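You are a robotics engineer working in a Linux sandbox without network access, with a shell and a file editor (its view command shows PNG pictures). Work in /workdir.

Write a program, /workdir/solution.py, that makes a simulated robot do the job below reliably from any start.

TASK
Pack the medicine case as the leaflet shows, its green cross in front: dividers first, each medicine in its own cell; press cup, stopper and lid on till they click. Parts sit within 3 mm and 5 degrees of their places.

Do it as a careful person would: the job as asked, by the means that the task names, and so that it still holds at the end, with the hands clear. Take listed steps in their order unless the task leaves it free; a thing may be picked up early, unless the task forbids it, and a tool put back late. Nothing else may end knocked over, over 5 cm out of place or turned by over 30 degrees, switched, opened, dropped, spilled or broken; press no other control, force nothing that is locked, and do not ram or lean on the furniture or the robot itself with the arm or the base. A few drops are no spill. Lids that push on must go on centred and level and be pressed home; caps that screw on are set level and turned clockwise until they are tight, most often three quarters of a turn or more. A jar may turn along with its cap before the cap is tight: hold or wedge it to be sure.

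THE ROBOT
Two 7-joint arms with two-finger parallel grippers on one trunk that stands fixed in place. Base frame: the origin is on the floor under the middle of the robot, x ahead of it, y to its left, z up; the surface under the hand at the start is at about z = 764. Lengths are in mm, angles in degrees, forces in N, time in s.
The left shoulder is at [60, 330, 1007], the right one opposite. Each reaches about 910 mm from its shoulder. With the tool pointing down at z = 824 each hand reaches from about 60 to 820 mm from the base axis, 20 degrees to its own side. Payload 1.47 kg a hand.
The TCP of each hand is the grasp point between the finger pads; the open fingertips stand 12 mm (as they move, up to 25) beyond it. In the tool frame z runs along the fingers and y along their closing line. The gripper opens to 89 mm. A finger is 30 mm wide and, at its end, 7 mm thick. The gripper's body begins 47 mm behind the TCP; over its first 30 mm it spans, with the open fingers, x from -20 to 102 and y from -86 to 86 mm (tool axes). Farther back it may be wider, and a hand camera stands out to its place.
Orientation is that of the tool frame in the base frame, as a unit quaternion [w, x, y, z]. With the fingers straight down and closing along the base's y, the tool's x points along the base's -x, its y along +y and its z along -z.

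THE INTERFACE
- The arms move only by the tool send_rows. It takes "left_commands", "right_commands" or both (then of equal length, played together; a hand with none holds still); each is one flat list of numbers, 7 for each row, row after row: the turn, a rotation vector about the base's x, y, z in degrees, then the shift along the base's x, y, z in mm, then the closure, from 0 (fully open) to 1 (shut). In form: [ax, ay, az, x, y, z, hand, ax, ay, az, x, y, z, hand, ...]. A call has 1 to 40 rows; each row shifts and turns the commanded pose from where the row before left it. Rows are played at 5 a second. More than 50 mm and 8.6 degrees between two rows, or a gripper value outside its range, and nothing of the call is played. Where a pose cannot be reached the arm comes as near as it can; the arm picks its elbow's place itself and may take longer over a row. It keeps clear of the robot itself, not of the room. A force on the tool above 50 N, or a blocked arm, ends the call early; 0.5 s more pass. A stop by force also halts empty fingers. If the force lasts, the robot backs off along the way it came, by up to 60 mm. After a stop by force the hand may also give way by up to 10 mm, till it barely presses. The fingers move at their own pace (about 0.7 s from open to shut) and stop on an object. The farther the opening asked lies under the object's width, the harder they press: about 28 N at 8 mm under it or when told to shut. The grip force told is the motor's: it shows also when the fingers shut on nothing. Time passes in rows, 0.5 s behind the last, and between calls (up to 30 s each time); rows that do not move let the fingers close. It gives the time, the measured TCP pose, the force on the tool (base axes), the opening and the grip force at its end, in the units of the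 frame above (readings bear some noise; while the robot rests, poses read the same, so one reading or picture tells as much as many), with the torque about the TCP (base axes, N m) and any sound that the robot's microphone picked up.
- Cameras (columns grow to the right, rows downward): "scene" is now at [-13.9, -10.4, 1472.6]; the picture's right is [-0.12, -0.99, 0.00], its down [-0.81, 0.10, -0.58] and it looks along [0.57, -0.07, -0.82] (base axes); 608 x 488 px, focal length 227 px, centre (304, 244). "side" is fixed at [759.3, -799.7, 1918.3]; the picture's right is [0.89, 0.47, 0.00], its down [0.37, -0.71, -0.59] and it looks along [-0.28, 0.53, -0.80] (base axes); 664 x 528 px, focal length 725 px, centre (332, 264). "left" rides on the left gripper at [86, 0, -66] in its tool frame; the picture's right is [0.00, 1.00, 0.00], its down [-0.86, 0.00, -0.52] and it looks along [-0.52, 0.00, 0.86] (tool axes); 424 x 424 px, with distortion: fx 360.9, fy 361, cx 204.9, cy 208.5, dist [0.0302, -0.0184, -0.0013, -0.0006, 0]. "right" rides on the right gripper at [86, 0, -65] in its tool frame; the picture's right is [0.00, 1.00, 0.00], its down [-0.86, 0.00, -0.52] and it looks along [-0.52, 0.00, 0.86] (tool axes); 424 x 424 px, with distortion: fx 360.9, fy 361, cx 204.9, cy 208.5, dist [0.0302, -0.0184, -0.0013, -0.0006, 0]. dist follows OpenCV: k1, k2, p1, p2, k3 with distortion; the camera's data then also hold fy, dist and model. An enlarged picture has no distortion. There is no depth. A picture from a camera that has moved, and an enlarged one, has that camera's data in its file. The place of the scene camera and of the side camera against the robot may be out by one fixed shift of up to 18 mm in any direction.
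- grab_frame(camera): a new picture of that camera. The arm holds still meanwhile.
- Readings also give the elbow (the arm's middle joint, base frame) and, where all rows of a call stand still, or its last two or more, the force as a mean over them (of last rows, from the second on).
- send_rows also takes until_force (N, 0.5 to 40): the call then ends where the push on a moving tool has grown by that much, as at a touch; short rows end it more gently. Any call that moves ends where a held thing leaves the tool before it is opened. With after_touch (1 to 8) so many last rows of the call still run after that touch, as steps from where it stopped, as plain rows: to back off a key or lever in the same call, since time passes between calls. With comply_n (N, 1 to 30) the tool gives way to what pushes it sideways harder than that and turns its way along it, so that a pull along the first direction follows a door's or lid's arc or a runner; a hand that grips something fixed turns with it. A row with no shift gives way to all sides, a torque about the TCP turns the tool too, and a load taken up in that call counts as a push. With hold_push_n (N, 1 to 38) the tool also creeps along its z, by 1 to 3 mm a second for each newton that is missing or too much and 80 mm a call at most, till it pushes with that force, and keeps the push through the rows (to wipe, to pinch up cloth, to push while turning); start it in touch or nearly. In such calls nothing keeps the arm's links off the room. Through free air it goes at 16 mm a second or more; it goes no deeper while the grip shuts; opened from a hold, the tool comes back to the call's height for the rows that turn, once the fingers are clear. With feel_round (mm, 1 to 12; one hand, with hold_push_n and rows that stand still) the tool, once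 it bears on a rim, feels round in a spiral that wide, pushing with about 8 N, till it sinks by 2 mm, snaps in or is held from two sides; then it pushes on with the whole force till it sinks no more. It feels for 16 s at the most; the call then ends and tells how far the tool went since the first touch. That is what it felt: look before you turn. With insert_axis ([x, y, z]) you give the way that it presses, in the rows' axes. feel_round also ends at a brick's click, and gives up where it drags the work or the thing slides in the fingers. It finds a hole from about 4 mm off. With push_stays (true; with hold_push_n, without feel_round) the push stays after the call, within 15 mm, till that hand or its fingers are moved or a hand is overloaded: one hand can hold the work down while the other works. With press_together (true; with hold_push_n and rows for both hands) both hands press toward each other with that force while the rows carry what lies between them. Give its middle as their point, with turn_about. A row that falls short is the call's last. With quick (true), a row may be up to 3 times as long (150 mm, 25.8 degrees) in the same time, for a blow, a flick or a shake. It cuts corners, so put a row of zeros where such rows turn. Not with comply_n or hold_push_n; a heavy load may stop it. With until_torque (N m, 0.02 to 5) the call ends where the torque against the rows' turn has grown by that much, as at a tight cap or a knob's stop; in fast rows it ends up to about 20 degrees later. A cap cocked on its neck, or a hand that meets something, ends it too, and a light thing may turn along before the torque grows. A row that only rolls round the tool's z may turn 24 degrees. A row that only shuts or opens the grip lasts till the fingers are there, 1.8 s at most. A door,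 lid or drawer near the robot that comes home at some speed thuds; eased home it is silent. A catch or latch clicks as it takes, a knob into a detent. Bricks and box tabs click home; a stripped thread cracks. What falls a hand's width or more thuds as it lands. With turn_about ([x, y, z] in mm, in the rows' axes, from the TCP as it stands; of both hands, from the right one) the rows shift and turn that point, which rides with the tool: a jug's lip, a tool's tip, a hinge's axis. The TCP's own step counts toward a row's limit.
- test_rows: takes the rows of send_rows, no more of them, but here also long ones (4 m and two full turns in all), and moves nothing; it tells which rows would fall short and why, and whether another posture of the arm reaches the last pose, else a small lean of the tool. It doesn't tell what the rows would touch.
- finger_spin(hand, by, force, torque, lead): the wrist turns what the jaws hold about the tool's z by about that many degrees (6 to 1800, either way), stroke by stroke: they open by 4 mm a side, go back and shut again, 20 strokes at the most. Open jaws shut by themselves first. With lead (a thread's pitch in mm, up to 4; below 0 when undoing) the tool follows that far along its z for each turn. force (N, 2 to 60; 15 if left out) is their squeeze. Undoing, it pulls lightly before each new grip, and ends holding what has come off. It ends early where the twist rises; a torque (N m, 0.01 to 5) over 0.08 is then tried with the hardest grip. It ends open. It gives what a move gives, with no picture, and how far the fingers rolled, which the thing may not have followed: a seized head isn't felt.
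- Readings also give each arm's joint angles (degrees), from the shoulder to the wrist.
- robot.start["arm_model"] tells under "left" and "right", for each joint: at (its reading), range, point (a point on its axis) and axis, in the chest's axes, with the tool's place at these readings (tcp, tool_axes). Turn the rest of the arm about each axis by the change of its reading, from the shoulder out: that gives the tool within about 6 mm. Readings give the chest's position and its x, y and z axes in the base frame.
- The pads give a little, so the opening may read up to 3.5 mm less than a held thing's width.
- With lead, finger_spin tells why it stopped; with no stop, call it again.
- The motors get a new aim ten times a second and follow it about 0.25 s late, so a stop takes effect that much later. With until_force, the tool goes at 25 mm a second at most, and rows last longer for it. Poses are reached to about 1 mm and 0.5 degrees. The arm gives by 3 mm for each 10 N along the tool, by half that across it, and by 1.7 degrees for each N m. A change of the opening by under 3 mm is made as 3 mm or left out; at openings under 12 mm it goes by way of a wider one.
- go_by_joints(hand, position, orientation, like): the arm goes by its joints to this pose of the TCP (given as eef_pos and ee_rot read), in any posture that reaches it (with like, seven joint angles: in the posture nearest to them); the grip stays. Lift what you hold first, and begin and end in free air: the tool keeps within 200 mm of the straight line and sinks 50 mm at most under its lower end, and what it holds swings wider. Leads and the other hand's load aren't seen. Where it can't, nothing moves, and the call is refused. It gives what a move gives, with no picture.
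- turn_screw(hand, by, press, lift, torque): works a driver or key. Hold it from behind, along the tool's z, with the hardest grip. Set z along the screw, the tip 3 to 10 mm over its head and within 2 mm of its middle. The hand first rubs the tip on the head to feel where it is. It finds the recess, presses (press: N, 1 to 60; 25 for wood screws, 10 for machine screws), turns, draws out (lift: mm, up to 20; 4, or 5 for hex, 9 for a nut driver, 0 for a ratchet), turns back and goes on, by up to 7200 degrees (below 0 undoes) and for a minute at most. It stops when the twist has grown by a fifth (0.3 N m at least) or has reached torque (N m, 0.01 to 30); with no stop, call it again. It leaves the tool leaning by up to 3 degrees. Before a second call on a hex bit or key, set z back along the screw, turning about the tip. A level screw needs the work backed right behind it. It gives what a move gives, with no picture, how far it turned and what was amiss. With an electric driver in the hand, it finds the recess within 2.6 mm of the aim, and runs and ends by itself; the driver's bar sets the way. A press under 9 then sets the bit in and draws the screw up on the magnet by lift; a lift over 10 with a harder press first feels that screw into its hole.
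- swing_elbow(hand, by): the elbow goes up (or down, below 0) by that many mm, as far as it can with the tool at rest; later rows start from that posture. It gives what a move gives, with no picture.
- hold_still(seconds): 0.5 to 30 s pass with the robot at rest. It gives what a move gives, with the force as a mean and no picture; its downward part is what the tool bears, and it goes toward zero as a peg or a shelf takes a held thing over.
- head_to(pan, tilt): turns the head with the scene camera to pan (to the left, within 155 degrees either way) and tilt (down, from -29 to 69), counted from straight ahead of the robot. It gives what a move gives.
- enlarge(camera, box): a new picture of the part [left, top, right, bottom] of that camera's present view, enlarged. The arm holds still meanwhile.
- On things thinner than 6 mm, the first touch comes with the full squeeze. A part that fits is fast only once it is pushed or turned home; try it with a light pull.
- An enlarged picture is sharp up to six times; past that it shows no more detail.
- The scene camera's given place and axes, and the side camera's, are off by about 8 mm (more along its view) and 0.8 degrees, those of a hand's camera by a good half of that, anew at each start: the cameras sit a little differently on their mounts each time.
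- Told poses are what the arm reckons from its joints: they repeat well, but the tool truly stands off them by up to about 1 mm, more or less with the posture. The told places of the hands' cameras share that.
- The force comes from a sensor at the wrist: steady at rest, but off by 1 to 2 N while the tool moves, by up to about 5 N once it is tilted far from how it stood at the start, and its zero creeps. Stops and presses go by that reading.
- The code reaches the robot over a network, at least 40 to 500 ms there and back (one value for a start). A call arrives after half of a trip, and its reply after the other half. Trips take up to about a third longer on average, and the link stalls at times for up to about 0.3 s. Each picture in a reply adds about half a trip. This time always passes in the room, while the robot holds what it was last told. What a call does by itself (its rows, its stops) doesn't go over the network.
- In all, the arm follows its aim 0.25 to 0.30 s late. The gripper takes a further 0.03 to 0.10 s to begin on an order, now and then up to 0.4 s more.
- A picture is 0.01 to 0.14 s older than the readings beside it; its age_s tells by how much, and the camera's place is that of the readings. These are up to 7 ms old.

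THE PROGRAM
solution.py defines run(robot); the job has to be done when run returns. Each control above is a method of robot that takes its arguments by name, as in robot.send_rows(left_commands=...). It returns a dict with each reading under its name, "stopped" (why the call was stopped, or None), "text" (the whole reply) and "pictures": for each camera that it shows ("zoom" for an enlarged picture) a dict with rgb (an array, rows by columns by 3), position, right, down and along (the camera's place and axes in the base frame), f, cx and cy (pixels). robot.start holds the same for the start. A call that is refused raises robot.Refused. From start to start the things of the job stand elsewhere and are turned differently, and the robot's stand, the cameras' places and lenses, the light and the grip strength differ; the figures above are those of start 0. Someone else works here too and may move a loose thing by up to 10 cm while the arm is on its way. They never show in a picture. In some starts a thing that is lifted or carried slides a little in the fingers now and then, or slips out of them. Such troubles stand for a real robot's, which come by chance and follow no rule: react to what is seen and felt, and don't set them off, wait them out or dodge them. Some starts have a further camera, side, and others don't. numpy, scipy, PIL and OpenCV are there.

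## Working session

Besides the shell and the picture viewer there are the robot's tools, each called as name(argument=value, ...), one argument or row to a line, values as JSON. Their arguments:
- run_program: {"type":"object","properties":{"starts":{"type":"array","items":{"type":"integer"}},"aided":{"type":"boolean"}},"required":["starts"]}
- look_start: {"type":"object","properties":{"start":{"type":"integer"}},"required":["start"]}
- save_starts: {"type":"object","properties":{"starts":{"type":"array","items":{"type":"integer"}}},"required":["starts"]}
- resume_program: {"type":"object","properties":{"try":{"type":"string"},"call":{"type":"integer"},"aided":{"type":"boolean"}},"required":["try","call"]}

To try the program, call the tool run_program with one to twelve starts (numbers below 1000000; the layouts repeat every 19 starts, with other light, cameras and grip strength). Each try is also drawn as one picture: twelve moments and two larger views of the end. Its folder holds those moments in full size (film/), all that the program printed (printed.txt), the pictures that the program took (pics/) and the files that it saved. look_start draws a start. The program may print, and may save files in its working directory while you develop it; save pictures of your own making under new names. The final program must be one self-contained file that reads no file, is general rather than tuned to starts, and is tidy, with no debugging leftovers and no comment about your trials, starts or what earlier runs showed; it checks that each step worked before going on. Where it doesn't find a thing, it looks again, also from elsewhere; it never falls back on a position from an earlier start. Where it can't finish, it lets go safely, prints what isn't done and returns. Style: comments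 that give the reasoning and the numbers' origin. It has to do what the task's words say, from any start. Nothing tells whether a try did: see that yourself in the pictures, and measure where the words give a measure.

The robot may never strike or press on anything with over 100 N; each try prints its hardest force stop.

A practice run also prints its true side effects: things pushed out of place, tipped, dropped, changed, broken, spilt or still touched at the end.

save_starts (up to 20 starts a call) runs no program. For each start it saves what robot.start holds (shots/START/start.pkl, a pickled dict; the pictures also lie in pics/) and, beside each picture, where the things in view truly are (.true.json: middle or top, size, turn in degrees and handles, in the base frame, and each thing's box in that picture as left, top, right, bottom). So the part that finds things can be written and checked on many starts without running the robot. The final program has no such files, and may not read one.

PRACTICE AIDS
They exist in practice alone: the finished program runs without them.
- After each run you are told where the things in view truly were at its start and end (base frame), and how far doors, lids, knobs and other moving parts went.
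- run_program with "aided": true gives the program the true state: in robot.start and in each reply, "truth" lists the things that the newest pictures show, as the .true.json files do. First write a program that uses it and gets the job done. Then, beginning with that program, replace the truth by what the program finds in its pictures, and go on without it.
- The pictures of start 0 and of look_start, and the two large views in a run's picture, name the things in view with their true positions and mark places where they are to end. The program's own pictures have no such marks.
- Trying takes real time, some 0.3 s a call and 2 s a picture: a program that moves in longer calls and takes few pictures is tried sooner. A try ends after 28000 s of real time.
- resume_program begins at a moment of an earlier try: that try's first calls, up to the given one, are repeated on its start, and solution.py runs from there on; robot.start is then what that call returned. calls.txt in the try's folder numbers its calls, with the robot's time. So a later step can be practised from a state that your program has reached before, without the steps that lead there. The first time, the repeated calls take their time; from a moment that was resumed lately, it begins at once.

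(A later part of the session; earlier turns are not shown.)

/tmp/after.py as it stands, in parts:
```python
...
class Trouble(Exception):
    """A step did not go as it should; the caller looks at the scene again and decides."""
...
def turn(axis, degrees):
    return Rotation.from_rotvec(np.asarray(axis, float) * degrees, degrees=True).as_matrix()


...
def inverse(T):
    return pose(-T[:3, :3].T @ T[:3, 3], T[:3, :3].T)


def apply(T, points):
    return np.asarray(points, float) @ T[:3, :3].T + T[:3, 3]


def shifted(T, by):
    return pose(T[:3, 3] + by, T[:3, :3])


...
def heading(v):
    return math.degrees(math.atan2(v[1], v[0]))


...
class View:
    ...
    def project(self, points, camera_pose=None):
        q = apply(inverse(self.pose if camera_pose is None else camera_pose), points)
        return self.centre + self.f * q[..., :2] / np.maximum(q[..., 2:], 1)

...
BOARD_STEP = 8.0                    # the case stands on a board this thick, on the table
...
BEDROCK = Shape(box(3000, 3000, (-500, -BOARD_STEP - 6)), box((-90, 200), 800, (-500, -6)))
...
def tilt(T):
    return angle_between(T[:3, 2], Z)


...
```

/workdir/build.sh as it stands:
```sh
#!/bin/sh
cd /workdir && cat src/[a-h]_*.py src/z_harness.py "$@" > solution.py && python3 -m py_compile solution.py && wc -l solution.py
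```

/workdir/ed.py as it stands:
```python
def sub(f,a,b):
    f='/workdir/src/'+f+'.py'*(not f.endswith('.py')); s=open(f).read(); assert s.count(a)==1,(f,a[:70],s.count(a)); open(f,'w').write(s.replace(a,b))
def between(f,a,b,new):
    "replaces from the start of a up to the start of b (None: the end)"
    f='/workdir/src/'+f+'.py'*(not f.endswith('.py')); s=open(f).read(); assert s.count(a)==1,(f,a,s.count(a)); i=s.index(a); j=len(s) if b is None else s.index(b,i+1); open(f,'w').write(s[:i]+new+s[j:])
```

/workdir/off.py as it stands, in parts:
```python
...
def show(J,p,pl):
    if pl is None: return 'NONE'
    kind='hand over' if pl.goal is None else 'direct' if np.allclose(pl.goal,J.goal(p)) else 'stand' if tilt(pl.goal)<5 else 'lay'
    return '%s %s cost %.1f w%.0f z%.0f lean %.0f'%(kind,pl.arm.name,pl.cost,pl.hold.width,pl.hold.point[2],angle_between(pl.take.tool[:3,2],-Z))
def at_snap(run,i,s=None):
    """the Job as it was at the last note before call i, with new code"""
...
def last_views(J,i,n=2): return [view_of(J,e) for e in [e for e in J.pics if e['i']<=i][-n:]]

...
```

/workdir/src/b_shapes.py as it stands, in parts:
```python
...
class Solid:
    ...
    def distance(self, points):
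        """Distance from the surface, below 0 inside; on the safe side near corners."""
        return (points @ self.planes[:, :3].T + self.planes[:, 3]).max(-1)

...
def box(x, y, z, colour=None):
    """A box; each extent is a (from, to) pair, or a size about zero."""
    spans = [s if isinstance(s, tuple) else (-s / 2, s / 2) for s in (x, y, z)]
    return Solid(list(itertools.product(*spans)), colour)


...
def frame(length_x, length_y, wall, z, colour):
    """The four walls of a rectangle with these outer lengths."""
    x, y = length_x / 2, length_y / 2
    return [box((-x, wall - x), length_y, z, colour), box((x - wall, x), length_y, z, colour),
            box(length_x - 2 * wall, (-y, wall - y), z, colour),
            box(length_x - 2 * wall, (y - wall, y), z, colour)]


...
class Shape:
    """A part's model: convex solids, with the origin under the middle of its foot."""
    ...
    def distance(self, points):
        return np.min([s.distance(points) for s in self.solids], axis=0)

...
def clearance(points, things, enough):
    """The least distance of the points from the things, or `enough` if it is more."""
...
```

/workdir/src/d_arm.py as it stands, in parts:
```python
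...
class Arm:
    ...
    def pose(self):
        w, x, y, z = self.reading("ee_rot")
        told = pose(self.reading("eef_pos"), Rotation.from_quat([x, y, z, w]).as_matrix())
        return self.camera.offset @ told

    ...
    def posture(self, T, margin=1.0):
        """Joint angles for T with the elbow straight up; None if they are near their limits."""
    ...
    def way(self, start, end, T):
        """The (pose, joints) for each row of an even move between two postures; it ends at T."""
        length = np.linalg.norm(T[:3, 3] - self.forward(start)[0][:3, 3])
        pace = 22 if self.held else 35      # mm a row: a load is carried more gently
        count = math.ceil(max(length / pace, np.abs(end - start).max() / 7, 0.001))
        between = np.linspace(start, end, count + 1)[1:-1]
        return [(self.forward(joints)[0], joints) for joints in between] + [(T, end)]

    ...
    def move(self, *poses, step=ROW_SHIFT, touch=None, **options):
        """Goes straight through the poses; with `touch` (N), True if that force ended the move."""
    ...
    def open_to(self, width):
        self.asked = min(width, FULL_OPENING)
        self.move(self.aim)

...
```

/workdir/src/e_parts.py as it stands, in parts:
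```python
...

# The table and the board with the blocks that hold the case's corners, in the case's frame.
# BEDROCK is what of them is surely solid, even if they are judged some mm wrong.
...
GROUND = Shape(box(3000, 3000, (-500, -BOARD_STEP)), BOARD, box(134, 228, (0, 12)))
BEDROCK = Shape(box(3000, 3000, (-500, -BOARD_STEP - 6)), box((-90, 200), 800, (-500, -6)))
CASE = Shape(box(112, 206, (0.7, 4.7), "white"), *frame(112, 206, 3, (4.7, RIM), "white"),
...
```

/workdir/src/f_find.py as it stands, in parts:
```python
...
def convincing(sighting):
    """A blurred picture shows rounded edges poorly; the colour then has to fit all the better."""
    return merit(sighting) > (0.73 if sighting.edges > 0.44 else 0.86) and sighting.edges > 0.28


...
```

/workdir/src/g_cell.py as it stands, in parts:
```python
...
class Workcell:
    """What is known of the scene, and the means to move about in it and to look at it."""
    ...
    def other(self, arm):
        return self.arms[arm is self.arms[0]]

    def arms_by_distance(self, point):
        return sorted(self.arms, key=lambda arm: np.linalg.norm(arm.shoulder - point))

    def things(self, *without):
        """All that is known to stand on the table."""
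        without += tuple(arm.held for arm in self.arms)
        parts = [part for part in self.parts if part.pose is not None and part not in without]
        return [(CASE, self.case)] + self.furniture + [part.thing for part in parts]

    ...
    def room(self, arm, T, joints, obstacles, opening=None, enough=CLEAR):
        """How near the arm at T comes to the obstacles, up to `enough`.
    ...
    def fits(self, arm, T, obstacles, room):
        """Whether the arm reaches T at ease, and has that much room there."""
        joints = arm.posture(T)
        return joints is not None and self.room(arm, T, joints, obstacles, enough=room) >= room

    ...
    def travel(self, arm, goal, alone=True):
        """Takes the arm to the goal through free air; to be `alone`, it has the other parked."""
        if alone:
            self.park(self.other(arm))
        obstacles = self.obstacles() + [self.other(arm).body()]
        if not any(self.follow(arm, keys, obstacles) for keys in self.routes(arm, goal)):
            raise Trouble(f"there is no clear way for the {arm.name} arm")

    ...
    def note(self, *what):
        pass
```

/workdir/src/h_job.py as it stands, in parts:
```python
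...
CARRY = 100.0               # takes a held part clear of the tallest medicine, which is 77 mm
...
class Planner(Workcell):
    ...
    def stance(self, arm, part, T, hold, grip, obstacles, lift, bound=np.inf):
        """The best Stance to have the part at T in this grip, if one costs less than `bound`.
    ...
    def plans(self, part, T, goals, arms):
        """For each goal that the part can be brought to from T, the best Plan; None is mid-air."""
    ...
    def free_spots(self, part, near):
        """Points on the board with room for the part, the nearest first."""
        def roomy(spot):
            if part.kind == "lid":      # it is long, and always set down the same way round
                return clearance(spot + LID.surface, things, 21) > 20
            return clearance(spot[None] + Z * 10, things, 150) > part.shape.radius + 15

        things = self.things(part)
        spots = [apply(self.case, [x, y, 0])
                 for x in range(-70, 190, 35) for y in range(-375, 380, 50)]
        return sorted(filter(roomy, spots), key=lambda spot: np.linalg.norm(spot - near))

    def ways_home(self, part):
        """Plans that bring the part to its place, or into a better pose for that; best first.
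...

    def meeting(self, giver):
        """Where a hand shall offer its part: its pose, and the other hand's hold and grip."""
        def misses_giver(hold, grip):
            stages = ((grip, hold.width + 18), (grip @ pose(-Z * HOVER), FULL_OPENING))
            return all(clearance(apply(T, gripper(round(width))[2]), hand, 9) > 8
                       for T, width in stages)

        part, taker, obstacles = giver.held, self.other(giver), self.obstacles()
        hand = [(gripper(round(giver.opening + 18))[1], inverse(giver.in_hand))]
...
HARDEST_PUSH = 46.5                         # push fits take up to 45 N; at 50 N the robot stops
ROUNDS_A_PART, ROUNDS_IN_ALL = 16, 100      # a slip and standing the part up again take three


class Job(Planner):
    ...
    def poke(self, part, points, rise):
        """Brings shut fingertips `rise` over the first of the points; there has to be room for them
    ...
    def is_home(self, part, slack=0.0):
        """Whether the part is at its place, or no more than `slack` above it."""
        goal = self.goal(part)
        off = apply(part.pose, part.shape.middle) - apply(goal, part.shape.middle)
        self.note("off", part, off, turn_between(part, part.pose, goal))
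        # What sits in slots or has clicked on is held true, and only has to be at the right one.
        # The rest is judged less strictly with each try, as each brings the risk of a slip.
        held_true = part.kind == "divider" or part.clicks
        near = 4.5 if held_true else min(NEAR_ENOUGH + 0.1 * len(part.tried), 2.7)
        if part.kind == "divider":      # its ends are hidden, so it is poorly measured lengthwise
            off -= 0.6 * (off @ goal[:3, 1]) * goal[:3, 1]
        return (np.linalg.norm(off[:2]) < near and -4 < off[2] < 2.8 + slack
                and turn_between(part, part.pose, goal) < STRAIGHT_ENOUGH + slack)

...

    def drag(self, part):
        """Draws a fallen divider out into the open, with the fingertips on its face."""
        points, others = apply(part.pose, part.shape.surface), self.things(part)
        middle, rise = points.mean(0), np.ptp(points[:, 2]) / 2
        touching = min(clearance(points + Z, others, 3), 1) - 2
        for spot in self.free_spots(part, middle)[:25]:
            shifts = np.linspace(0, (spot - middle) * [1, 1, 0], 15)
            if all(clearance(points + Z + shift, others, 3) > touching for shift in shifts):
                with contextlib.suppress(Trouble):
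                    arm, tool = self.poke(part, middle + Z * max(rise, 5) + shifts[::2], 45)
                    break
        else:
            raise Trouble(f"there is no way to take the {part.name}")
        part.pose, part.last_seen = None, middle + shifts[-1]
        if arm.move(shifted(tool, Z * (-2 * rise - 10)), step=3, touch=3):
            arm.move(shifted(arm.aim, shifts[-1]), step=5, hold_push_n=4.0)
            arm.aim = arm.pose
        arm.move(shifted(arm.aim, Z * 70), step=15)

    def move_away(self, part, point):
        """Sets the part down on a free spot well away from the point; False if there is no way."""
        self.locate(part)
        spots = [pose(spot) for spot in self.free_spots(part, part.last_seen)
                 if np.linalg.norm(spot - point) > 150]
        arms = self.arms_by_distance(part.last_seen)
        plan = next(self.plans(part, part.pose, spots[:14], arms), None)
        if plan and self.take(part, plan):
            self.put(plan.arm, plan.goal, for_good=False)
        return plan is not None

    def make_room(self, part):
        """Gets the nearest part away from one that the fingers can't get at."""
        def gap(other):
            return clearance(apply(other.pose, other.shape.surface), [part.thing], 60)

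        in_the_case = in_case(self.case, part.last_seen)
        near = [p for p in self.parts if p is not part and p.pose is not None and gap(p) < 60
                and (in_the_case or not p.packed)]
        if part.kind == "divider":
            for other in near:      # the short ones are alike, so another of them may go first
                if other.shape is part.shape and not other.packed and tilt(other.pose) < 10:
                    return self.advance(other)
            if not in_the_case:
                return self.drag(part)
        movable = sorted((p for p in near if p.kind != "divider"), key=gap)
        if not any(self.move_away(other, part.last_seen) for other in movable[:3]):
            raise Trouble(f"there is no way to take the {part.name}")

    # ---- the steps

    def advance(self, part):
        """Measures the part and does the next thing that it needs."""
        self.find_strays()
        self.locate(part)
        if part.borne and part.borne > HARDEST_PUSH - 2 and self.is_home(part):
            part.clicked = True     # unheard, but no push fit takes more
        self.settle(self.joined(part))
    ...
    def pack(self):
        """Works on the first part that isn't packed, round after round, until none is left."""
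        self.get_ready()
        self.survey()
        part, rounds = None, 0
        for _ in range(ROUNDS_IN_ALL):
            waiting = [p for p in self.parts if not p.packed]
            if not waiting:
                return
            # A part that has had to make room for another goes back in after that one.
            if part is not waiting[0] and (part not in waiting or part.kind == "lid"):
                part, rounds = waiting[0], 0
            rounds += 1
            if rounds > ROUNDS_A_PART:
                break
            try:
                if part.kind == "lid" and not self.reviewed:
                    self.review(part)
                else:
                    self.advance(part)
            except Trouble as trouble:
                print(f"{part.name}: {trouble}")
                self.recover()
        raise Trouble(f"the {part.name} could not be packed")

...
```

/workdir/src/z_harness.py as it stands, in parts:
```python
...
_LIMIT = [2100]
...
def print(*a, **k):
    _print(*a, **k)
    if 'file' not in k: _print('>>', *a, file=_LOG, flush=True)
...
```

```bash
cd /workdir && cp -r src src_v6 && cat > /tmp/e1.py <<'EOF'
import sys; sys.path.insert(0,'/workdir')
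from ed import *
between('e_parts','# The table and the board with the blocks','BEDROCK = Shape','''# The board, the blocks on it that hold the case's corners and the lid, and all that with the table,
# in the case's frame. BEDROCK is what of them is surely solid, even if judged some mm wrong.
BOARD = box((-110, 220), 840, (-BOARD_STEP, 0))
BLOCKS = Shape(box((137, 183), 146, (0, 9)),
               *[box((i * x, i * 68), (j * y, j * 115), (0, 9))
                 for x, y in ((56, 80), (35, 103)) for i in (-1, 1) for j in (-1, 1)])
GROUND = Shape(box(3000, 3000, (-500, -BOARD_STEP)), BOARD, *BLOCKS.solids)
''')
sub('h_job','''        things = self.things(part)
        spots = [apply(self.case, [x, y, 0])''','''        things = self.things(part) + [(BLOCKS, self.case)]
        spots = [apply(self.case, [x, y, 0])''')
sub('h_job','''    def meeting(self, giver):''','''    def drags(self, part):
        """Level shifts, past nothing and not far off the board, to where the part can be taken."""
        def is_open(shift):
            off_board = BOARD.distance(apply(inverse(self.case), middle + shift) * [1, 1, 0])
            return off_board < 45 and clearance(points + shift, obstacles, 1) > touching

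        def cost(shift):    # a mm of room is worth five of way
            return np.linalg.norm(shift) / 5 - clearance(points + shift, others, 45)

        # Raised a little, so that what the part lies on doesn't count as being in its way.
        points, middle = apply(part.pose, part.shape.surface) + 3 * Z, part.last_seen
        obstacles, others = self.obstacles(part), self.things(part) + [(BLOCKS, self.case)]
        touching, shifts = clearance(points, obstacles, 1) - 2, []
        for yaw in range(0, 360, 15):
            shifts += itertools.takewhile(is_open, np.arange(10, 220, 10)[:, None] * turn(Z, yaw)[0])
        arms = self.arms_by_distance(middle)
        return (shift for shift in sorted(shifts, key=cost)[:15]
                if any(self.plans(part, shifted(part.pose, shift), [None], arms)))

    def meeting(self, giver):''')
between('h_job','    def drag(self, part):','    def move_away','''    def drag(self, part):
        """Draws a part into the open, with the fingertips on its top; False if there is no way."""
        heights = apply(part.pose, part.shape.points)[:, 2]
        top = np.r_[part.last_seen[:2], heights.max() + 3]
        for shift in self.drags(part):
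            with contextlib.suppress(Trouble):
                arm, tool = self.poke(part, np.linspace(top, top + shift, 8), 40)
                break
        else:
            return False
        if arm.move(shifted(tool, -Z * (np.ptp(heights) + 6)), step=2, touch=3):
            part.pose, part.last_seen = None, part.last_seen + shift
            arm.move(shifted(arm.aim, shift), step=4, hold_push_n=4.0)
        arm.move(shifted(arm.aim, Z * 70), step=15)
        arm.aim = arm.pose      # the robot has moved its aim to keep up the push
        return True

''')
between('h_job','        if part.kind == "divider":\n            for other in near:','    # ---- the steps','''        for other in near:      # the short dividers are alike, so another of them may go first
            if other.shape is part.shape and not other.packed and tilt(other.pose) < 10:
                return self.advance(other)
        movable = sorted((p for p in near if p.kind != "divider"), key=gap)
        remedies = [functools.partial(self.move_away, p, part.last_seen) for p in movable[:3]]
        if not in_the_case:     # a medicine would tip or roll, so for those it is the last resort
            low = part.kind == "divider" or part.base
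            remedies.insert(0 if low else len(remedies), functools.partial(self.drag, part))
        if not any(remedy() for remedy in remedies):
            raise Trouble(f"there is no way to take the {part.name}")

''')
sub('h_job','"""Gets the nearest part away from one that the fingers can\'t get at."""','"""For a part that the fingers can\'t get at: gets it and its neighbours apart."""')
sub('f_find','else 0.86)','else 0.8)')
sub('h_job','''ROUNDS_A_PART, ROUNDS_IN_ALL = 16, 100      # a slip and standing the part up again take three
''','''ROUNDS_A_PART, ROUNDS_IN_ALL = 16, 100      # a slip and standing the part up again take three
PATIENCE = 1800.0                           # seconds for one part; a plain round takes under 100
''')
sub('h_job','''        part, rounds = None, 0
''','''        part = None
''')
sub('h_job','''                part, rounds = waiting[0], 0
            rounds += 1
            if rounds > ROUNDS_A_PART:
''','''                part, rounds, began = waiting[0], 0, self.link.readings["t"]
            rounds += 1
            if rounds > ROUNDS_A_PART or self.link.readings["t"] > began + PATIENCE:
''')
EOF
python3 /tmp/e1.py && ./build.sh && cat dv.py && ls runs | tail -14 && grep -n "def box" -A4 src/b_shapes.py
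```

```text
2406 solution.py
# offline vision helpers: calibrated views of a recorded run
import os
for f in ['a_head','b_shapes','c_vision','d_arm','e_parts','f_find','g_cell','h_job']: exec(open(f'/workdir/src/{f}.py').read())
exec(open('/workdir/vt.py').read())
TN={'plasters':'plaster carton','tablet tube':'tablet tube','gauze':'gauze roll','syrup':'cough syrup bottle','stopper':'tube stopper','cup':'dosing cup','balm':'balm jar','lotion':'lotion bottle','saline':'saline carton','eye drops':'eye drop bottle','lid':'case lid','long divider':'long divider'}
FING=Shape(box(31,(44,57),(-30,12)),box(31,(-57,-44),(-30,12)))
def prepared(run):
    d=load(run); Tt=truths(d); P=pics(d); K=pose(Tt['K']); cams={c:Camera(c) for c in ('left','right','scene')}
    for e in P:
        g=[]
        if e['cam']!='scene':
            w,x,y,z=e['read'][e['cam']+'_ee_rot']; g=[(FING,pose(e['read'][e['cam']+'_eef_pos'],Rotation.from_quat([x,y,z,w]).as_matrix()))]
        e['view']=View(e['pic'],cams[e['cam']],g)
    cal=pickle.load(open(run+'/cal.pkl','rb'))
    for c in cal: cams[c].seat=cal[c][0]; cams[c].white=(np.exp(np.median(cal[c][2],axis=0))-14).astype(np.float32); cams[c].K=cal[c][1]
    return d,Tt,P,cams
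019_start96
019_start98
020_start113
020_start114
020_start115
020_start116
020_start117
020_start118
020_start119
020_start120
020_start121
020_start122
020_start123
020_start124
67:def box(x, y, z, colour=None):
68-    """A box; each extent is a (from, to) pair, or a size about zero."""
69-    spans = [s if isinstance(s, tuple) else (-s / 2, s / 2) for s in (x, y, z)]
70-    return Solid(list(itertools.product(*spans)), colour)
71-
```

```bash
cd /workdir && cat src/c_vision.py
```

```text
# ------------------------------------------------------------------------------------ seeing

# Middle and spread of the hue, least and most saturation and most brightness of the parts'
# colours, measured against the case's white. The wood has hue 25 to 31 and saturation under 0.52.
COLOURS = {"brown": (12, 13, 0.3, 2, 0.45), "orange": (23, 11, 0.64, 2, 9),
           "yellow": (46, 9, 0.55, 2, 9), "green": (114, 22, 0.25, 2, 9),
           "teal": (162, 24, 0.25, 2, 9), "blue": (219, 15, 0.3, 2, 9),
           "purple": (276, 24, 0.25, 2, 9), "pink": (341, 17, 0.27, 0.54, 9),
           "red": (1, 11, 0.53, 2, 9)}


class Camera:
    """What is learnt about one camera: its seat on its mount, its carrier's error, its white."""

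    def __init__(self, name):
        self.name, self.seat, self.offset = name, np.eye(4), np.eye(4)
        self.white = np.float32([200, 195, 185])        # warm white, until the case has been seen


class View:
    """One undistorted picture with its camera's pose, and the (shape, pose) of the grippers."""

    def __init__(self, picture, camera, grippers=()):
        self.camera, self.grippers = camera, list(grippers)
        self.error = np.eye(4)      # of the arm in this posture, if the picture shows it
        self.rgb = picture["rgb"].astype(np.float32)
        axes = np.array([picture["right"], picture["down"], picture["along"]]).T
        self.told = pose(picture["position"], Rotation.from_matrix(axes).as_matrix())
        self.f, self.centre = picture["f"], np.array([picture["cx"], picture["cy"]]) - 0.5
        self.size = np.array(self.rgb.shape[1::-1])
        # In logarithms an edge is as strong in shade as in light; the 14 keeps dark grain down.
        self.log = cv2.GaussianBlur(np.log(self.rgb + 14), (0, 0), 0.8)
        self.masks = {}

    @property
    def pose(self):
        return self.error @ self.camera.offset @ self.told @ self.camera.seat

    @property
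    def eye(self):
        return self.pose[:3, 3]

    def project(self, points, camera_pose=None):
        q = apply(inverse(self.pose if camera_pose is None else camera_pose), points)
        return self.centre + self.f * q[..., :2] / np.maximum(q[..., 2:], 1)

    def on_level(self, pixels, z):
        """Where the rays through these pixels meet the height z."""
        pixels = np.asarray(pixels, float)
        rays = np.c_[(pixels - self.centre) / self.f, np.ones(len(pixels))] @ self.pose[:3, :3].T
        return self.eye + rays * (z - self.eye[2]) / np.minimum(rays[:, 2:], -0.01)

    def pixels_per_mm(self, point):
        return self.f / max(apply(inverse(self.pose), point)[2], 1)

    def contains(self, pixels, border=0):
        return ((pixels >= border) & (pixels <= self.size - 1 - border)).all(-1)

    def mask(self, colour):
        """From 0 to 1 for each pixel: how surely it has this colour."""
        if colour not in self.masks:
            rgb = cv2.GaussianBlur(self.rgb + 1, (0, 0), 1.0) / self.camera.white
            hue, saturation, value = cv2.split(cv2.cvtColor(rgb, cv2.COLOR_RGB2HSV))
            if colour == "white":       # the tablecloth is pale too, but 8 % short of green
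                pinkness = (rgb[..., 0] + rgb[..., 2]) / 2 / rgb[..., 1] - 1
                tests = [(0.04 - np.abs(pinkness)) / 0.025, (0.22 - saturation) / 0.06,
                         (value - 0.35) / 0.1]
            else:
                middle, spread, dull, vivid, brightest = COLOURS[colour]
                tests = [(spread - np.abs((hue - middle + 180) % 360 - 180)) / 4,
                         (saturation - dull) / 0.08, (vivid - saturation) / 0.08,
                         (brightest - value) / 0.08, (value - 0.1) / 0.05]
            self.masks[colour] = np.clip(0.5 + np.min(tests, axis=0), 0, 1)
        return self.masks[colour]

    def silhouette(self, things):
        image = np.zeros(self.rgb.shape[:2], np.uint8)
        for shape, T in things:
            paint(image, self.project, shape, T)
        return image


def paint(image, project, shape, T):
    for solid in shape.solids:
        corners = np.clip(project(apply(T, solid.points)), -9000, 9000)
        cv2.fillConvexPoly(image, cv2.convexHull((corners * 8).astype(np.int32)), 1, shift=3)


def sample(image, pixels):
    pixels = pixels.astype(np.float32)
    return cv2.remap(image, pixels[..., 0], pixels[..., 1], cv2.INTER_LINEAR,
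                     borderMode=cv2.BORDER_REPLICATE)


def smooth_rows(rows, sigma):
    return cv2.GaussianBlur(rows, (2 * math.ceil(3 * sigma) + 1, 1), sigma,
                            borderType=cv2.BORDER_REPLICATE)


class Traces:
    """A model's visible edges in one view, and what the picture holds along a line across each.

    `strength[i, k]` tells how much the picture looks like an edge at `offsets[k]` pixels from the
    i-th edge point; `slopes[i]` how far that point moves across its edge as the pose is nudged.
    """

    def __init__(self, view, shape, T, others, reach):
        self.view, self.scale = view, view.pixels_per_mm(apply(T, shape.middle))
        local, along, outward, colours = shape.edges(apply(inverse(T), view.eye))
        points = apply(T, local)
        pixels = view.project(points)
        tangents = view.project(apply(T, local + along)) - pixels
        keep = view.contains(pixels, 3) & (np.linalg.norm(tangents, axis=1) > 0.15 * self.scale)
        keep[keep] = ~hidden(view.eye, points[keep], [(shape, T)], 0.25)
        keep[keep] = ~hidden(view.eye, points[keep], list(others) + view.grippers, -0.7)
        self.local, self.points, self.pixels = local[keep], points[keep], pixels[keep]
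        self.count, self.colours = int(keep.sum()), colours[keep]
        if not self.count:
            return
        tangents = unit(tangents[keep])
        normals = tangents[:, ::-1] * [1, -1]
        out = view.project(self.points + outward[keep] @ T[:3, :3].T) - self.pixels
        self.normals = normals * np.where((normals * out).sum(1) < 0, -1, 1)[:, None]
        self.half = int(reach * self.scale) + 6
        self.offsets = np.arange(-self.half, self.half + 1)
        self.line = self.pixels[:, None] + self.offsets[:, None] * self.normals[:, None]
        span = float(np.clip(0.5 * self.scale, 0.8, 2.5))    # averaging along the edge, for grain
        profile = sum(sample(view.log, self.line + k * span * tangents[:, None])
                      for k in (-1, 0, 1)) / 3
        self.gradient = np.linalg.norm(np.gradient(profile, axis=1), axis=2)
        # Wood grain and shading are soft slopes: only what stands out from its flanks counts.
        crisp = self.gradient - cv2.erode(self.gradient, np.ones((1, 7), np.uint8))
        self.strength = (crisp / (crisp + 0.03)).astype(np.float32)
        about = apply(T, shape.middle)
        moves = [np.broadcast_to(axis, self.points.shape) for axis in (X, Y, Z)]
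        moves += [np.cross(axis, self.points - about) * math.pi / 180 for axis in (X, Y, Z)]
        self.slopes = np.array([((view.project(self.points + 0.1 * m) - self.pixels)
                                 * self.normals).sum(1) * 10 for m in moves]).T

    def colour_steps(self, width):
        """High where the part's colour lies just inside an outline and not just outside it."""
        steps = np.zeros_like(self.strength)
        width = max(2, round(width * self.scale))
        kernel = np.r_[np.ones(width), 0, -np.ones(width)].astype(np.float32)[None] / width
        for colour in set(self.colours) - {None}:
            rows = self.colours == colour
            steps[rows] = cv2.filter2D(sample(self.view.mask(colour), self.line[rows]), -1, kernel,
                                       borderType=cv2.BORDER_REPLICATE)
        return steps

    def nearest_edges(self, within):
        """For each point: the offset (px) of the best edge `within` mm or so, and its worth."""
        g = self.gradient
        peaks = np.zeros(g.shape, bool)
        peaks[:, 1:-1] = (g[:, 1:-1] >= g[:, :-2]) & (g[:, 1:-1] > g[:, 2:])
        nearness = np.exp(-0.5 * (self.offsets / max(within * self.scale, 0.9)) ** 2)
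        worth = peaks * self.strength * nearness
        rows, k = np.arange(self.count), np.clip(worth.argmax(1), 1, len(self.offsets) - 2)
        left, top, right = g[rows, k - 1], g[rows, k], g[rows, k + 1]       # a parabola's peak
        fraction = np.clip((right - left) / (2 * (2 * top - left - right) + 1e-9), -0.5, 0.5)
        return self.offsets[k] + fraction, worth[rows, k]


def moved(shape, T, step):
    """T shifted by step[:3] and turned by step[3:] about the shape's middle."""
    about = apply(T, shape.middle)
    return nudged(pose(about), step) @ pose(-about) @ T


def fit(shape, T, views, freedom, others=(), search=True):
    """The pose near T at which the model's edges lie best on the pictures' edges, and how well.

    The columns of `freedom` (6 x n) are the steps by which T may be wrong. They are searched at
    random, ever more narrowly, for the best sum of edge and colour evidence; least squares on the
    nearest edges then finishes. The quality is the mean edge strength at the model's edges.
    """
    random, start = np.random.default_rng(0), T
    to_free = np.linalg.pinv(freedom)
    shifts, turns = np.linalg.norm(freedom.reshape(2, 3, -1), axis=1)
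    span = shifts + turns * shape.radius / 80       # a degree moves an edge by about radius / 80
    widest = span.max()

    def traces(reach):
        found = [Traces(view, shape, T, others, reach) for view in views]
        return [t for t in found if t.count > 5]

    def drift():
        return to_free @ np.r_[apply(T, shape.middle) - apply(start, shape.middle),
                               difference(T, start)[3:]]

    reach = widest
    while search and reach > 0.9:
        seen = traces(1.6 * reach)
        if not seen:
            return T, 0.0
        best, spread = np.zeros(len(span)), np.minimum(1, reach / span)
        for narrowing in (1, 0.5, 0.25):
            blur = max(reach * narrowing / 7, 0.2)
            tries = best + random.uniform(-1, 1, (700, len(span))) * spread * narrowing
            tries[0] = best
            score = -0.01 * ((tries + drift()) ** 2).sum(1)
            for t in seen:
                rows = np.arange(0, t.count, 1 + t.count // 220)
                width = max(blur * t.scale, 0.6)
                edges = cv2.dilate(t.strength, np.ones((1, 2 * int(width) + 1), np.uint8))
                evidence = smooth_rows(edges, width) + t.colour_steps(4 * blur)
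                k = np.rint(tries @ (t.slopes[rows] @ freedom).T).astype(int) + t.half
                score += evidence[rows, np.clip(k, 0, 2 * t.half)].mean(1) / len(seen)
            best = tries[score.argmax()]
        T = moved(shape, T, freedom @ best)
        reach *= 0.45
    for within in (0.9, 0.6, 0.4, 0.3):
        seen = traces(3 * within)
        if not seen:
            return T, 0.0
        A, b = [np.eye(len(span))], [-drift()]
        for t in seen:
            offset, worth = t.nearest_edges(within)
            weight = np.sqrt(worth) / max(0.4 * t.scale, 0.7)
            A.append(t.slopes @ freedom * weight[:, None])
            b.append(offset * weight)
        best = np.linalg.lstsq(np.vstack(A), np.concatenate(b), rcond=None)[0]
        T = moved(shape, T, freedom @ best)
    seen = traces(1)
    worth = [t.nearest_edges(0.4)[1] for t in seen]
    return T, float(np.concatenate(worth).mean()) if seen else 0.0


def free(shift, rise, tilt, yaw):
    """Freedom for `fit`, in the base's axes; what is given as 0 is held fixed."""
    steps = np.diag([shift, shift, rise, tilt, tilt, yaw]).astype(float)
    return steps[:, steps.any(0)]


def calibrate(shape, views, poses):
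    """Sets the cameras' seats and offsets from views of one fixed thing, and returns its pose.

    `poses` are the fits in the single views, which disagree as long as the seats are wrong. The
    unknowns are scaled by how wrong each may be, after the interface: a seat by 4 mm and 0.5
    degrees, an arm by 1 mm, each told pose by a little more; the thing stands level.
    """
    cameras, seen = list(dict.fromkeys(view.camera for view in views)), []
    for view, T in zip(views, poses):
        t = Traces(view, shape, T, (), 1)
        offset, worth = t.nearest_edges(0.4)
        pixels = t.pixels + offset[:, None] * t.normals
        seen.append((t.local, pixels, t.normals, np.sqrt(worth) * 0.7))
    scale = np.array([[30, 30, 30, 0.1, 0.1, 3]]
                     + [[4, 4, 4, 0.5, 0.5, 0.5], [1, 1, 1, 0, 0, 0]] * len(cameras)
                     + [[0.4, 0.4, 0.4, 0.1, 0.1, 0.1]] * len(views))
    start = pose(np.mean([T[:3, 3] for T in poses], axis=0), turn(Z, heading(poses[0][:3, 0])))

    def adopt(unknowns):
        steps = iter(unknowns.reshape(-1, 6) * scale)
        T = nudged(start, next(steps))
        for camera in cameras:
            camera.seat = nudged(np.eye(4), next(steps))
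            camera.offset = nudged(np.eye(4), next(steps))
        return T, steps

    def misfit(unknowns):
        (T, errors), rows = adopt(unknowns), [unknowns]
        for view, error, (local, pixels, normals, weight) in zip(views, errors, seen):
            expected = view.project(apply(T, local), nudged(view.pose, error))
            rows.append(((expected - pixels) * normals).sum(1) * weight)
        return np.concatenate(rows)

    return adopt(least_squares(misfit, np.zeros(scale.size)).x)[0]
```

```bash
cd /workdir && cat > t70.py <<'EOF'
exec(open('/workdir/off.py').read())
import time
for run,i,name in (('020_start116',310,None),('020_start117',347,None),('020_start119',250,None),('020_start124',422,'stopper')):
    J=at_snap('runs/'+run,i); s=[s for s in J.d['snaps'] if s['i']<=i][-1]
    name=name or [p.name for p in J.parts if 'short' in p.name and p.pose is not None and tilt(p.pose)>30][0]
    p=J.P[name]; print(run,s['i'],s['tag'],name,apply(inverse(J.case),p.last_seen).round(0),round(tilt(p.pose)),[q.name for q in J.parts if q.packed])
    t0=time.time(); print('  plan',show(J,p,next(J.ways_home(p),None)),round(time.time()-t0,1))
    t0=time.time()
    for k,sh in enumerate(J.drags(p)):
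        heights = apply(p.pose, p.shape.points)[:, 2]; top=np.r_[p.last_seen[:2],heights.max()+3]
        J.travel=lambda *a,**k:None
        for a in J.arms: a.open_to=lambda w:None
        try: arm,tool=J.poke(p,np.linspace(top,top+sh,8),40); r=arm.name
        except Trouble as e: r=str(e)
        print('  ',sh.round(0),r,round(time.time()-t0,1))
        if k>2: break
EOF
OMP_NUM_THREADS=1 python3 t70.py
```

```text
020_start116 310 off short divider 3 short divider 3 [ -5. 143.   3.] 90 ['long divider', 'short divider 1', 'short divider 2']
  plan NONE 0.3
020_start117 347 off short divider 2 short divider 2 [-24. 139.   2.] 89 ['long divider', 'short divider 1', 'short divider 3']
  plan NONE 0.1
020_start119 250 off short divider 3 short divider 3 [-18. 126.   7.] 75 ['long divider', 'short divider 1', 'short divider 2']
  plan NONE 0.1
   [-5.  9.  0.] left 1.2
   [-7.  7.  0.] left 1.6
020_start124 422 off stopper stopper [ 76. -63.  11.] 180 ['long divider', 'short divider 1', 'short divider 2', 'short divider 3', 'plasters', 'tablet tube', 'gauze', 'syrup']
  plan NONE 44.4
   [-0. 20.  0.] right 69.6
   [-0. 30.  0.] right 87.6
   [-0. 40.  0.] right 94.9
   [-0. 50.  0.] right 102.4
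```

```bash
cd /workdir && cat > t71.py <<'EOF'
exec(open('/workdir/off.py').read())
import time
ims=[]
for run,i,name in (('020_start116',310,None),('020_start117',347,None),('020_start119',250,None),('020_start124',422,'stopper')):
    J=at_snap('runs/'+run,i)
    name=name or [p.name for p in J.parts if 'short' in p.name and p.pose is not None and tilt(p.pose)>30][0]
    part=J.P[name]; self=J
    points, middle = apply(part.pose, part.shape.surface) + 3 * Z, part.last_seen
    obstacles, others = self.obstacles(part), self.things(part) + [(BLOCKS, self.case)]
    touching=clearance(points, obstacles, 1) - 2
    print(run,'touching',touching,'heading',heading(part.pose[:3,1]), np.ptp(points,axis=0))
    r=[]
    for yaw in range(0,360,15):
        n=0
        for sh in np.arange(10, 220, 10)[:, None] * turn(Z, yaw)[0]:
            if clearance(points+sh,obstacles,1)>touching: n+=10
            else: break
        r.append((-yaw%360,n))
    print([x for x in r if x[1]])
    v=last_views(J,i,1)[0]; im=v.rgb.astype(np.uint8).copy()
    for sh,T in J.things()+[(BLOCKS,J.case)]:
        for s in sh.solids:
            cv2.polylines(im,[cv2.convexHull(np.clip(v.project(apply(T,s.points)),-9000,9000).astype(np.int32))],True,(255,0,0),1)
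    ims.append(cv2.resize(im,(560,560)))
cv2.imwrite('v/a.png',np.vstack([np.hstack(ims[:2]),np.hstack(ims[2:])])[...,::-1])
EOF
OMP_NUM_THREADS=1 python3 t71.py
```

```text
020_start116 touching -2.8425844440001384 heading 167.17727371275026 [109.25  55.79   1.19]
[(0, 210), (270, 10), (255, 10), (240, 20), (225, 20), (210, 30), (195, 50), (180, 210), (165, 10), (15, 10)]
020_start117 touching -1 heading -173.85529748517448 [107.71  44.72   1.34]
[(0, 210), (345, 10), (195, 20), (180, 210), (165, 40), (150, 20), (135, 10), (120, 10), (105, 10), (90, 10), (75, 10), (60, 10), (45, 10), (30, 20), (15, 70)]
020_start119 touching -1 heading 179.75036487082318 [105.06  33.31   9.57]
[(0, 210), (345, 20), (330, 10), (315, 10), (225, 10), (210, 10), (195, 20), (180, 210), (165, 210), (150, 60), (135, 40), (120, 30), (105, 30), (90, 30), (75, 30), (60, 30), (45, 40), (30, 60), (15, 110)]
020_start124 touching -1 heading 26.19348143854817 [36.04 36.01 20.12]
[(90, 130), (60, 10)]
```

View /workdir/v/a.png

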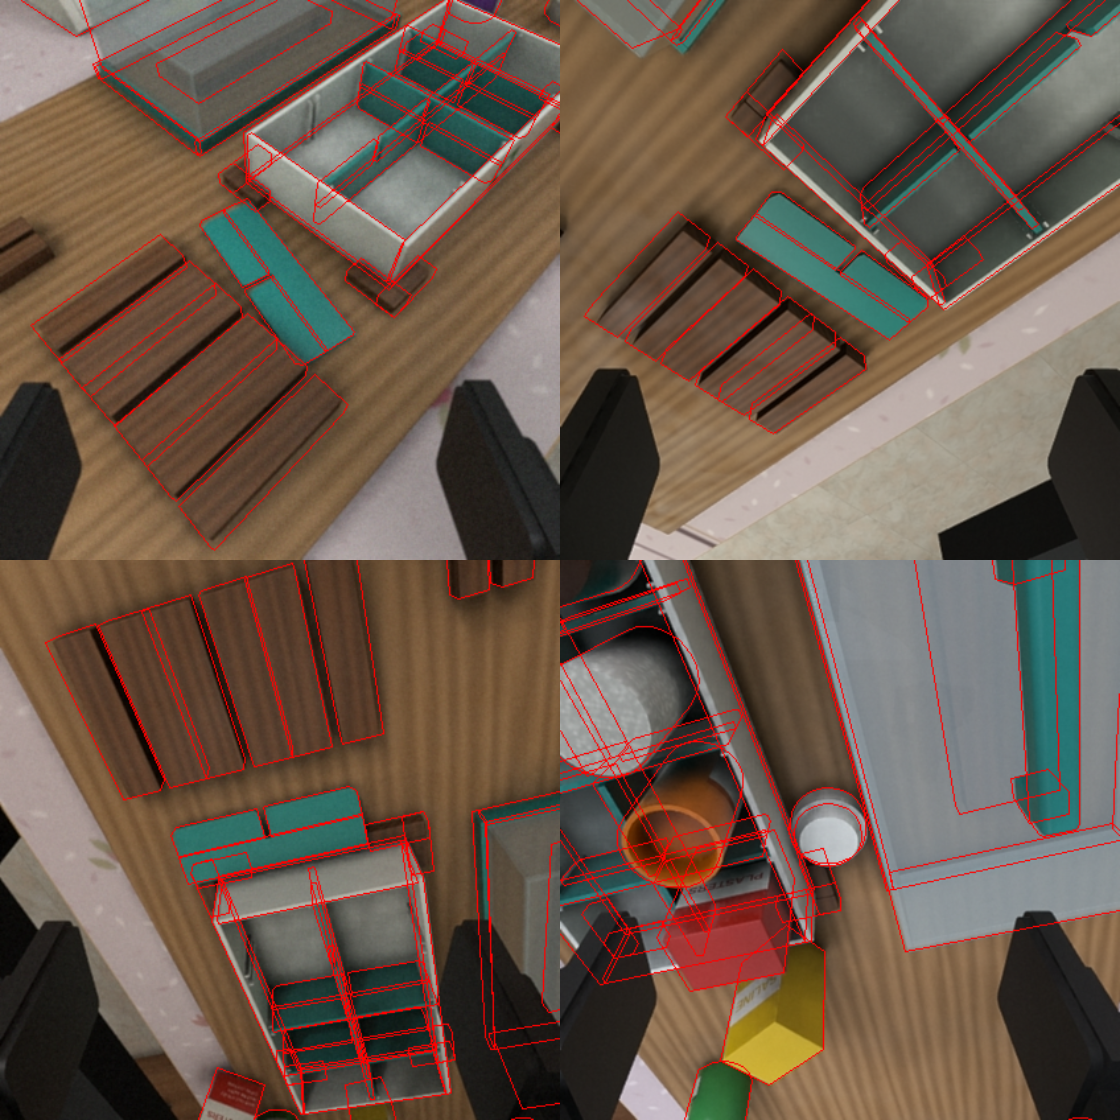

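```bash
cd /workdir && cat > /tmp/e2.py <<'EOF'
import sys; sys.path.insert(0,'/workdir')
from ed import *
between('h_job','    def drags(self, part):','    def meeting','''    def drags(self, part):
        """Level shifts, past nothing and not off the board, to where the part can be taken."""
        def is_open(shift):
            off_board = BOARD.distance(apply(inverse(self.case), middle + shift) * [1, 1, 0])
            return off_board < farthest and clearance(points + shift, obstacles, 1) > touching

        def cost(shift):
            return np.linalg.norm(shift) - clearance(points + shift, others, 45)

        # Raised a little, so that what the part lies on doesn't count as being in its way.
        points, middle = apply(part.pose, part.shape.surface) + 3 * Z, part.last_seen
        obstacles, others = self.obstacles(part), self.things(part) + [(BLOCKS, self.case)]
        farthest = 1 if points[:, 2].min() > self.case[2, 3] else 60    # or it is off it already
        touching, shifts = clearance(points, obstacles, 1) - 2, []
        for yaw in range(0, 360, 15):
            way = np.outer(range(10, 220, 10), turn(Z, yaw) @ X)
            shifts += list(itertools.takewhile(is_open, way))[2::3]
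        arms = self.arms_by_distance(middle)    # it may lag behind, so a little less has to do
        return (shift for shift in sorted(shifts, key=cost)[:30]
                if any(self.plans(part, shifted(part.pose, 0.8 * shift), [None], arms)))

''')
EOF
python3 /tmp/e2.py && OMP_NUM_THREADS=1 python3 t70.py
```

```text
020_start116 310 off short divider 3 short divider 3 [ -5. 143.   3.] 90 ['long divider', 'short divider 1', 'short divider 2']
  plan NONE 0.3
   [-90.   0.   0.] left 0.7
   [150.   0.   0.] the fingertips can't get at the short divider 3 0.8
020_start117 347 off short divider 2 short divider 2 [-24. 139.   2.] 89 ['long divider', 'short divider 1', 'short divider 3']
  plan NONE 0.1
   [-60.   0.   0.] left 0.2
020_start119 250 off short divider 3 short divider 3 [-18. 126.   7.] 75 ['long divider', 'short divider 1', 'short divider 2']
  plan NONE 0.1
   [-29.   8.   0.] left 0.6
   [-30.   0.   0.] left 1.1
   [58. 16.  0.] left 1.4
   [-58.  16.   0.] left 1.6
020_start124 422 off stopper stopper [ 76. -63.  11.] 180 ['long divider', 'short divider 1', 'short divider 2', 'short divider 3', 'plasters', 'tablet tube', 'gauze', 'syrup']
  plan NONE 40.5
   [ 0. 30.  0.] right 17.1
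   [ 0. 60.  0.] right 24.3
   [ 0. 90.  0.] right 31.7
   [  0. 120.   0.] right 38.6
```

```bash
cd /workdir && cat > src/z_drag.py <<'EOF'

# ---- development: drops low parts into narrow places, to practise dragging
import random as _random
_rng = _random.Random()
_ORDER = ['short divider 2', 'tablet tube', 'stopper', 'syrup', 'cup']
_survey = Workcell.survey
def _new_survey(self):
    _survey(self); _rng.seed(str(self.link.robot.start['left_eef_pos']) + 'd1'); self.dropped = set()
    self.parts.sort(key=lambda p: _ORDER.index(p.name) if p.name in _ORDER else 9)
Workcell.survey = _new_survey
_advance = Job.advance
def _new_advance(self, part):
    if all(p.packed for p in self.parts if p.name in _ORDER): raise RuntimeError('test over')
    return _advance(self, part)
Job.advance = _new_advance
_drag = Job.drag
def _new_drag(self, part):
    before = part.last_seen; self.note('DRAG from', part, apply(inverse(self.case), before), tilt(part.pose))
    r = _drag(self, part); self.note('DRAG by', part, r, part.last_seen - before); return r
Job.drag = _new_drag
_put = Job.put
def _new_put(self, arm, goal, for_good):
    part = arm.held
    if part.name in ('short divider 2', 'stopper', 'cup') and part.name not in self.dropped:
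        self.dropped.add(part.name)
        for _ in range(30):
            u = _rng.uniform
            spot = [u(-40, 20), u(128, 156)] if part.kind == 'divider' else _rng.choice([[76, u(-70, 70)], [u(-20, 20), -124], [u(-20, 20), 124], [-76, u(-60, 60)]])
            put = self.stance(arm, part, shifted(goal, Z * 60), arm.hold, inverse(arm.in_hand), self.obstacles(), CARRY)
            T = shifted(put.tool, apply(self.case, [*spot, 3]) - put.at[:3, 3])
            if part.kind == 'divider': T = pose(T[:3, 3], turn(X, _rng.choice([-12, 12])) @ T[:3, :3])
            z = next((z for z in range(0, 60, 5) if self.fits(arm, shifted(T, Z * z), self.obstacles(), 2) and self.room(arm, shifted(T, Z * z), arm.posture(shifted(T, Z * z)), self.obstacles(), max(14, arm.hold.width + 6)) > 1), None)
            if z is not None: break
        self.travel(arm, shifted(T, Z * 110)); arm.move(shifted(T, Z * z), step=10)
        asked = arm.asked; arm.asked = max(14, arm.hold.width + 6)
        try: arm.move(arm.aim, arm.aim, arm.aim)
        except Trouble: pass
        arm.move(shifted(arm.aim, Z * 50), step=15); arm.open_to(asked)
        self.note('CHAOS', arm.held, z, apply(inverse(self.case), arm.pose[:3, 3]))
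        raise Trouble('dropped on purpose')
    return _put(self, arm, goal, for_good)
Job.put = _new_put
_LIMIT[0] = 1500
EOF
./build.sh src/z_drag.py
```

```text
2451 solution.py
```

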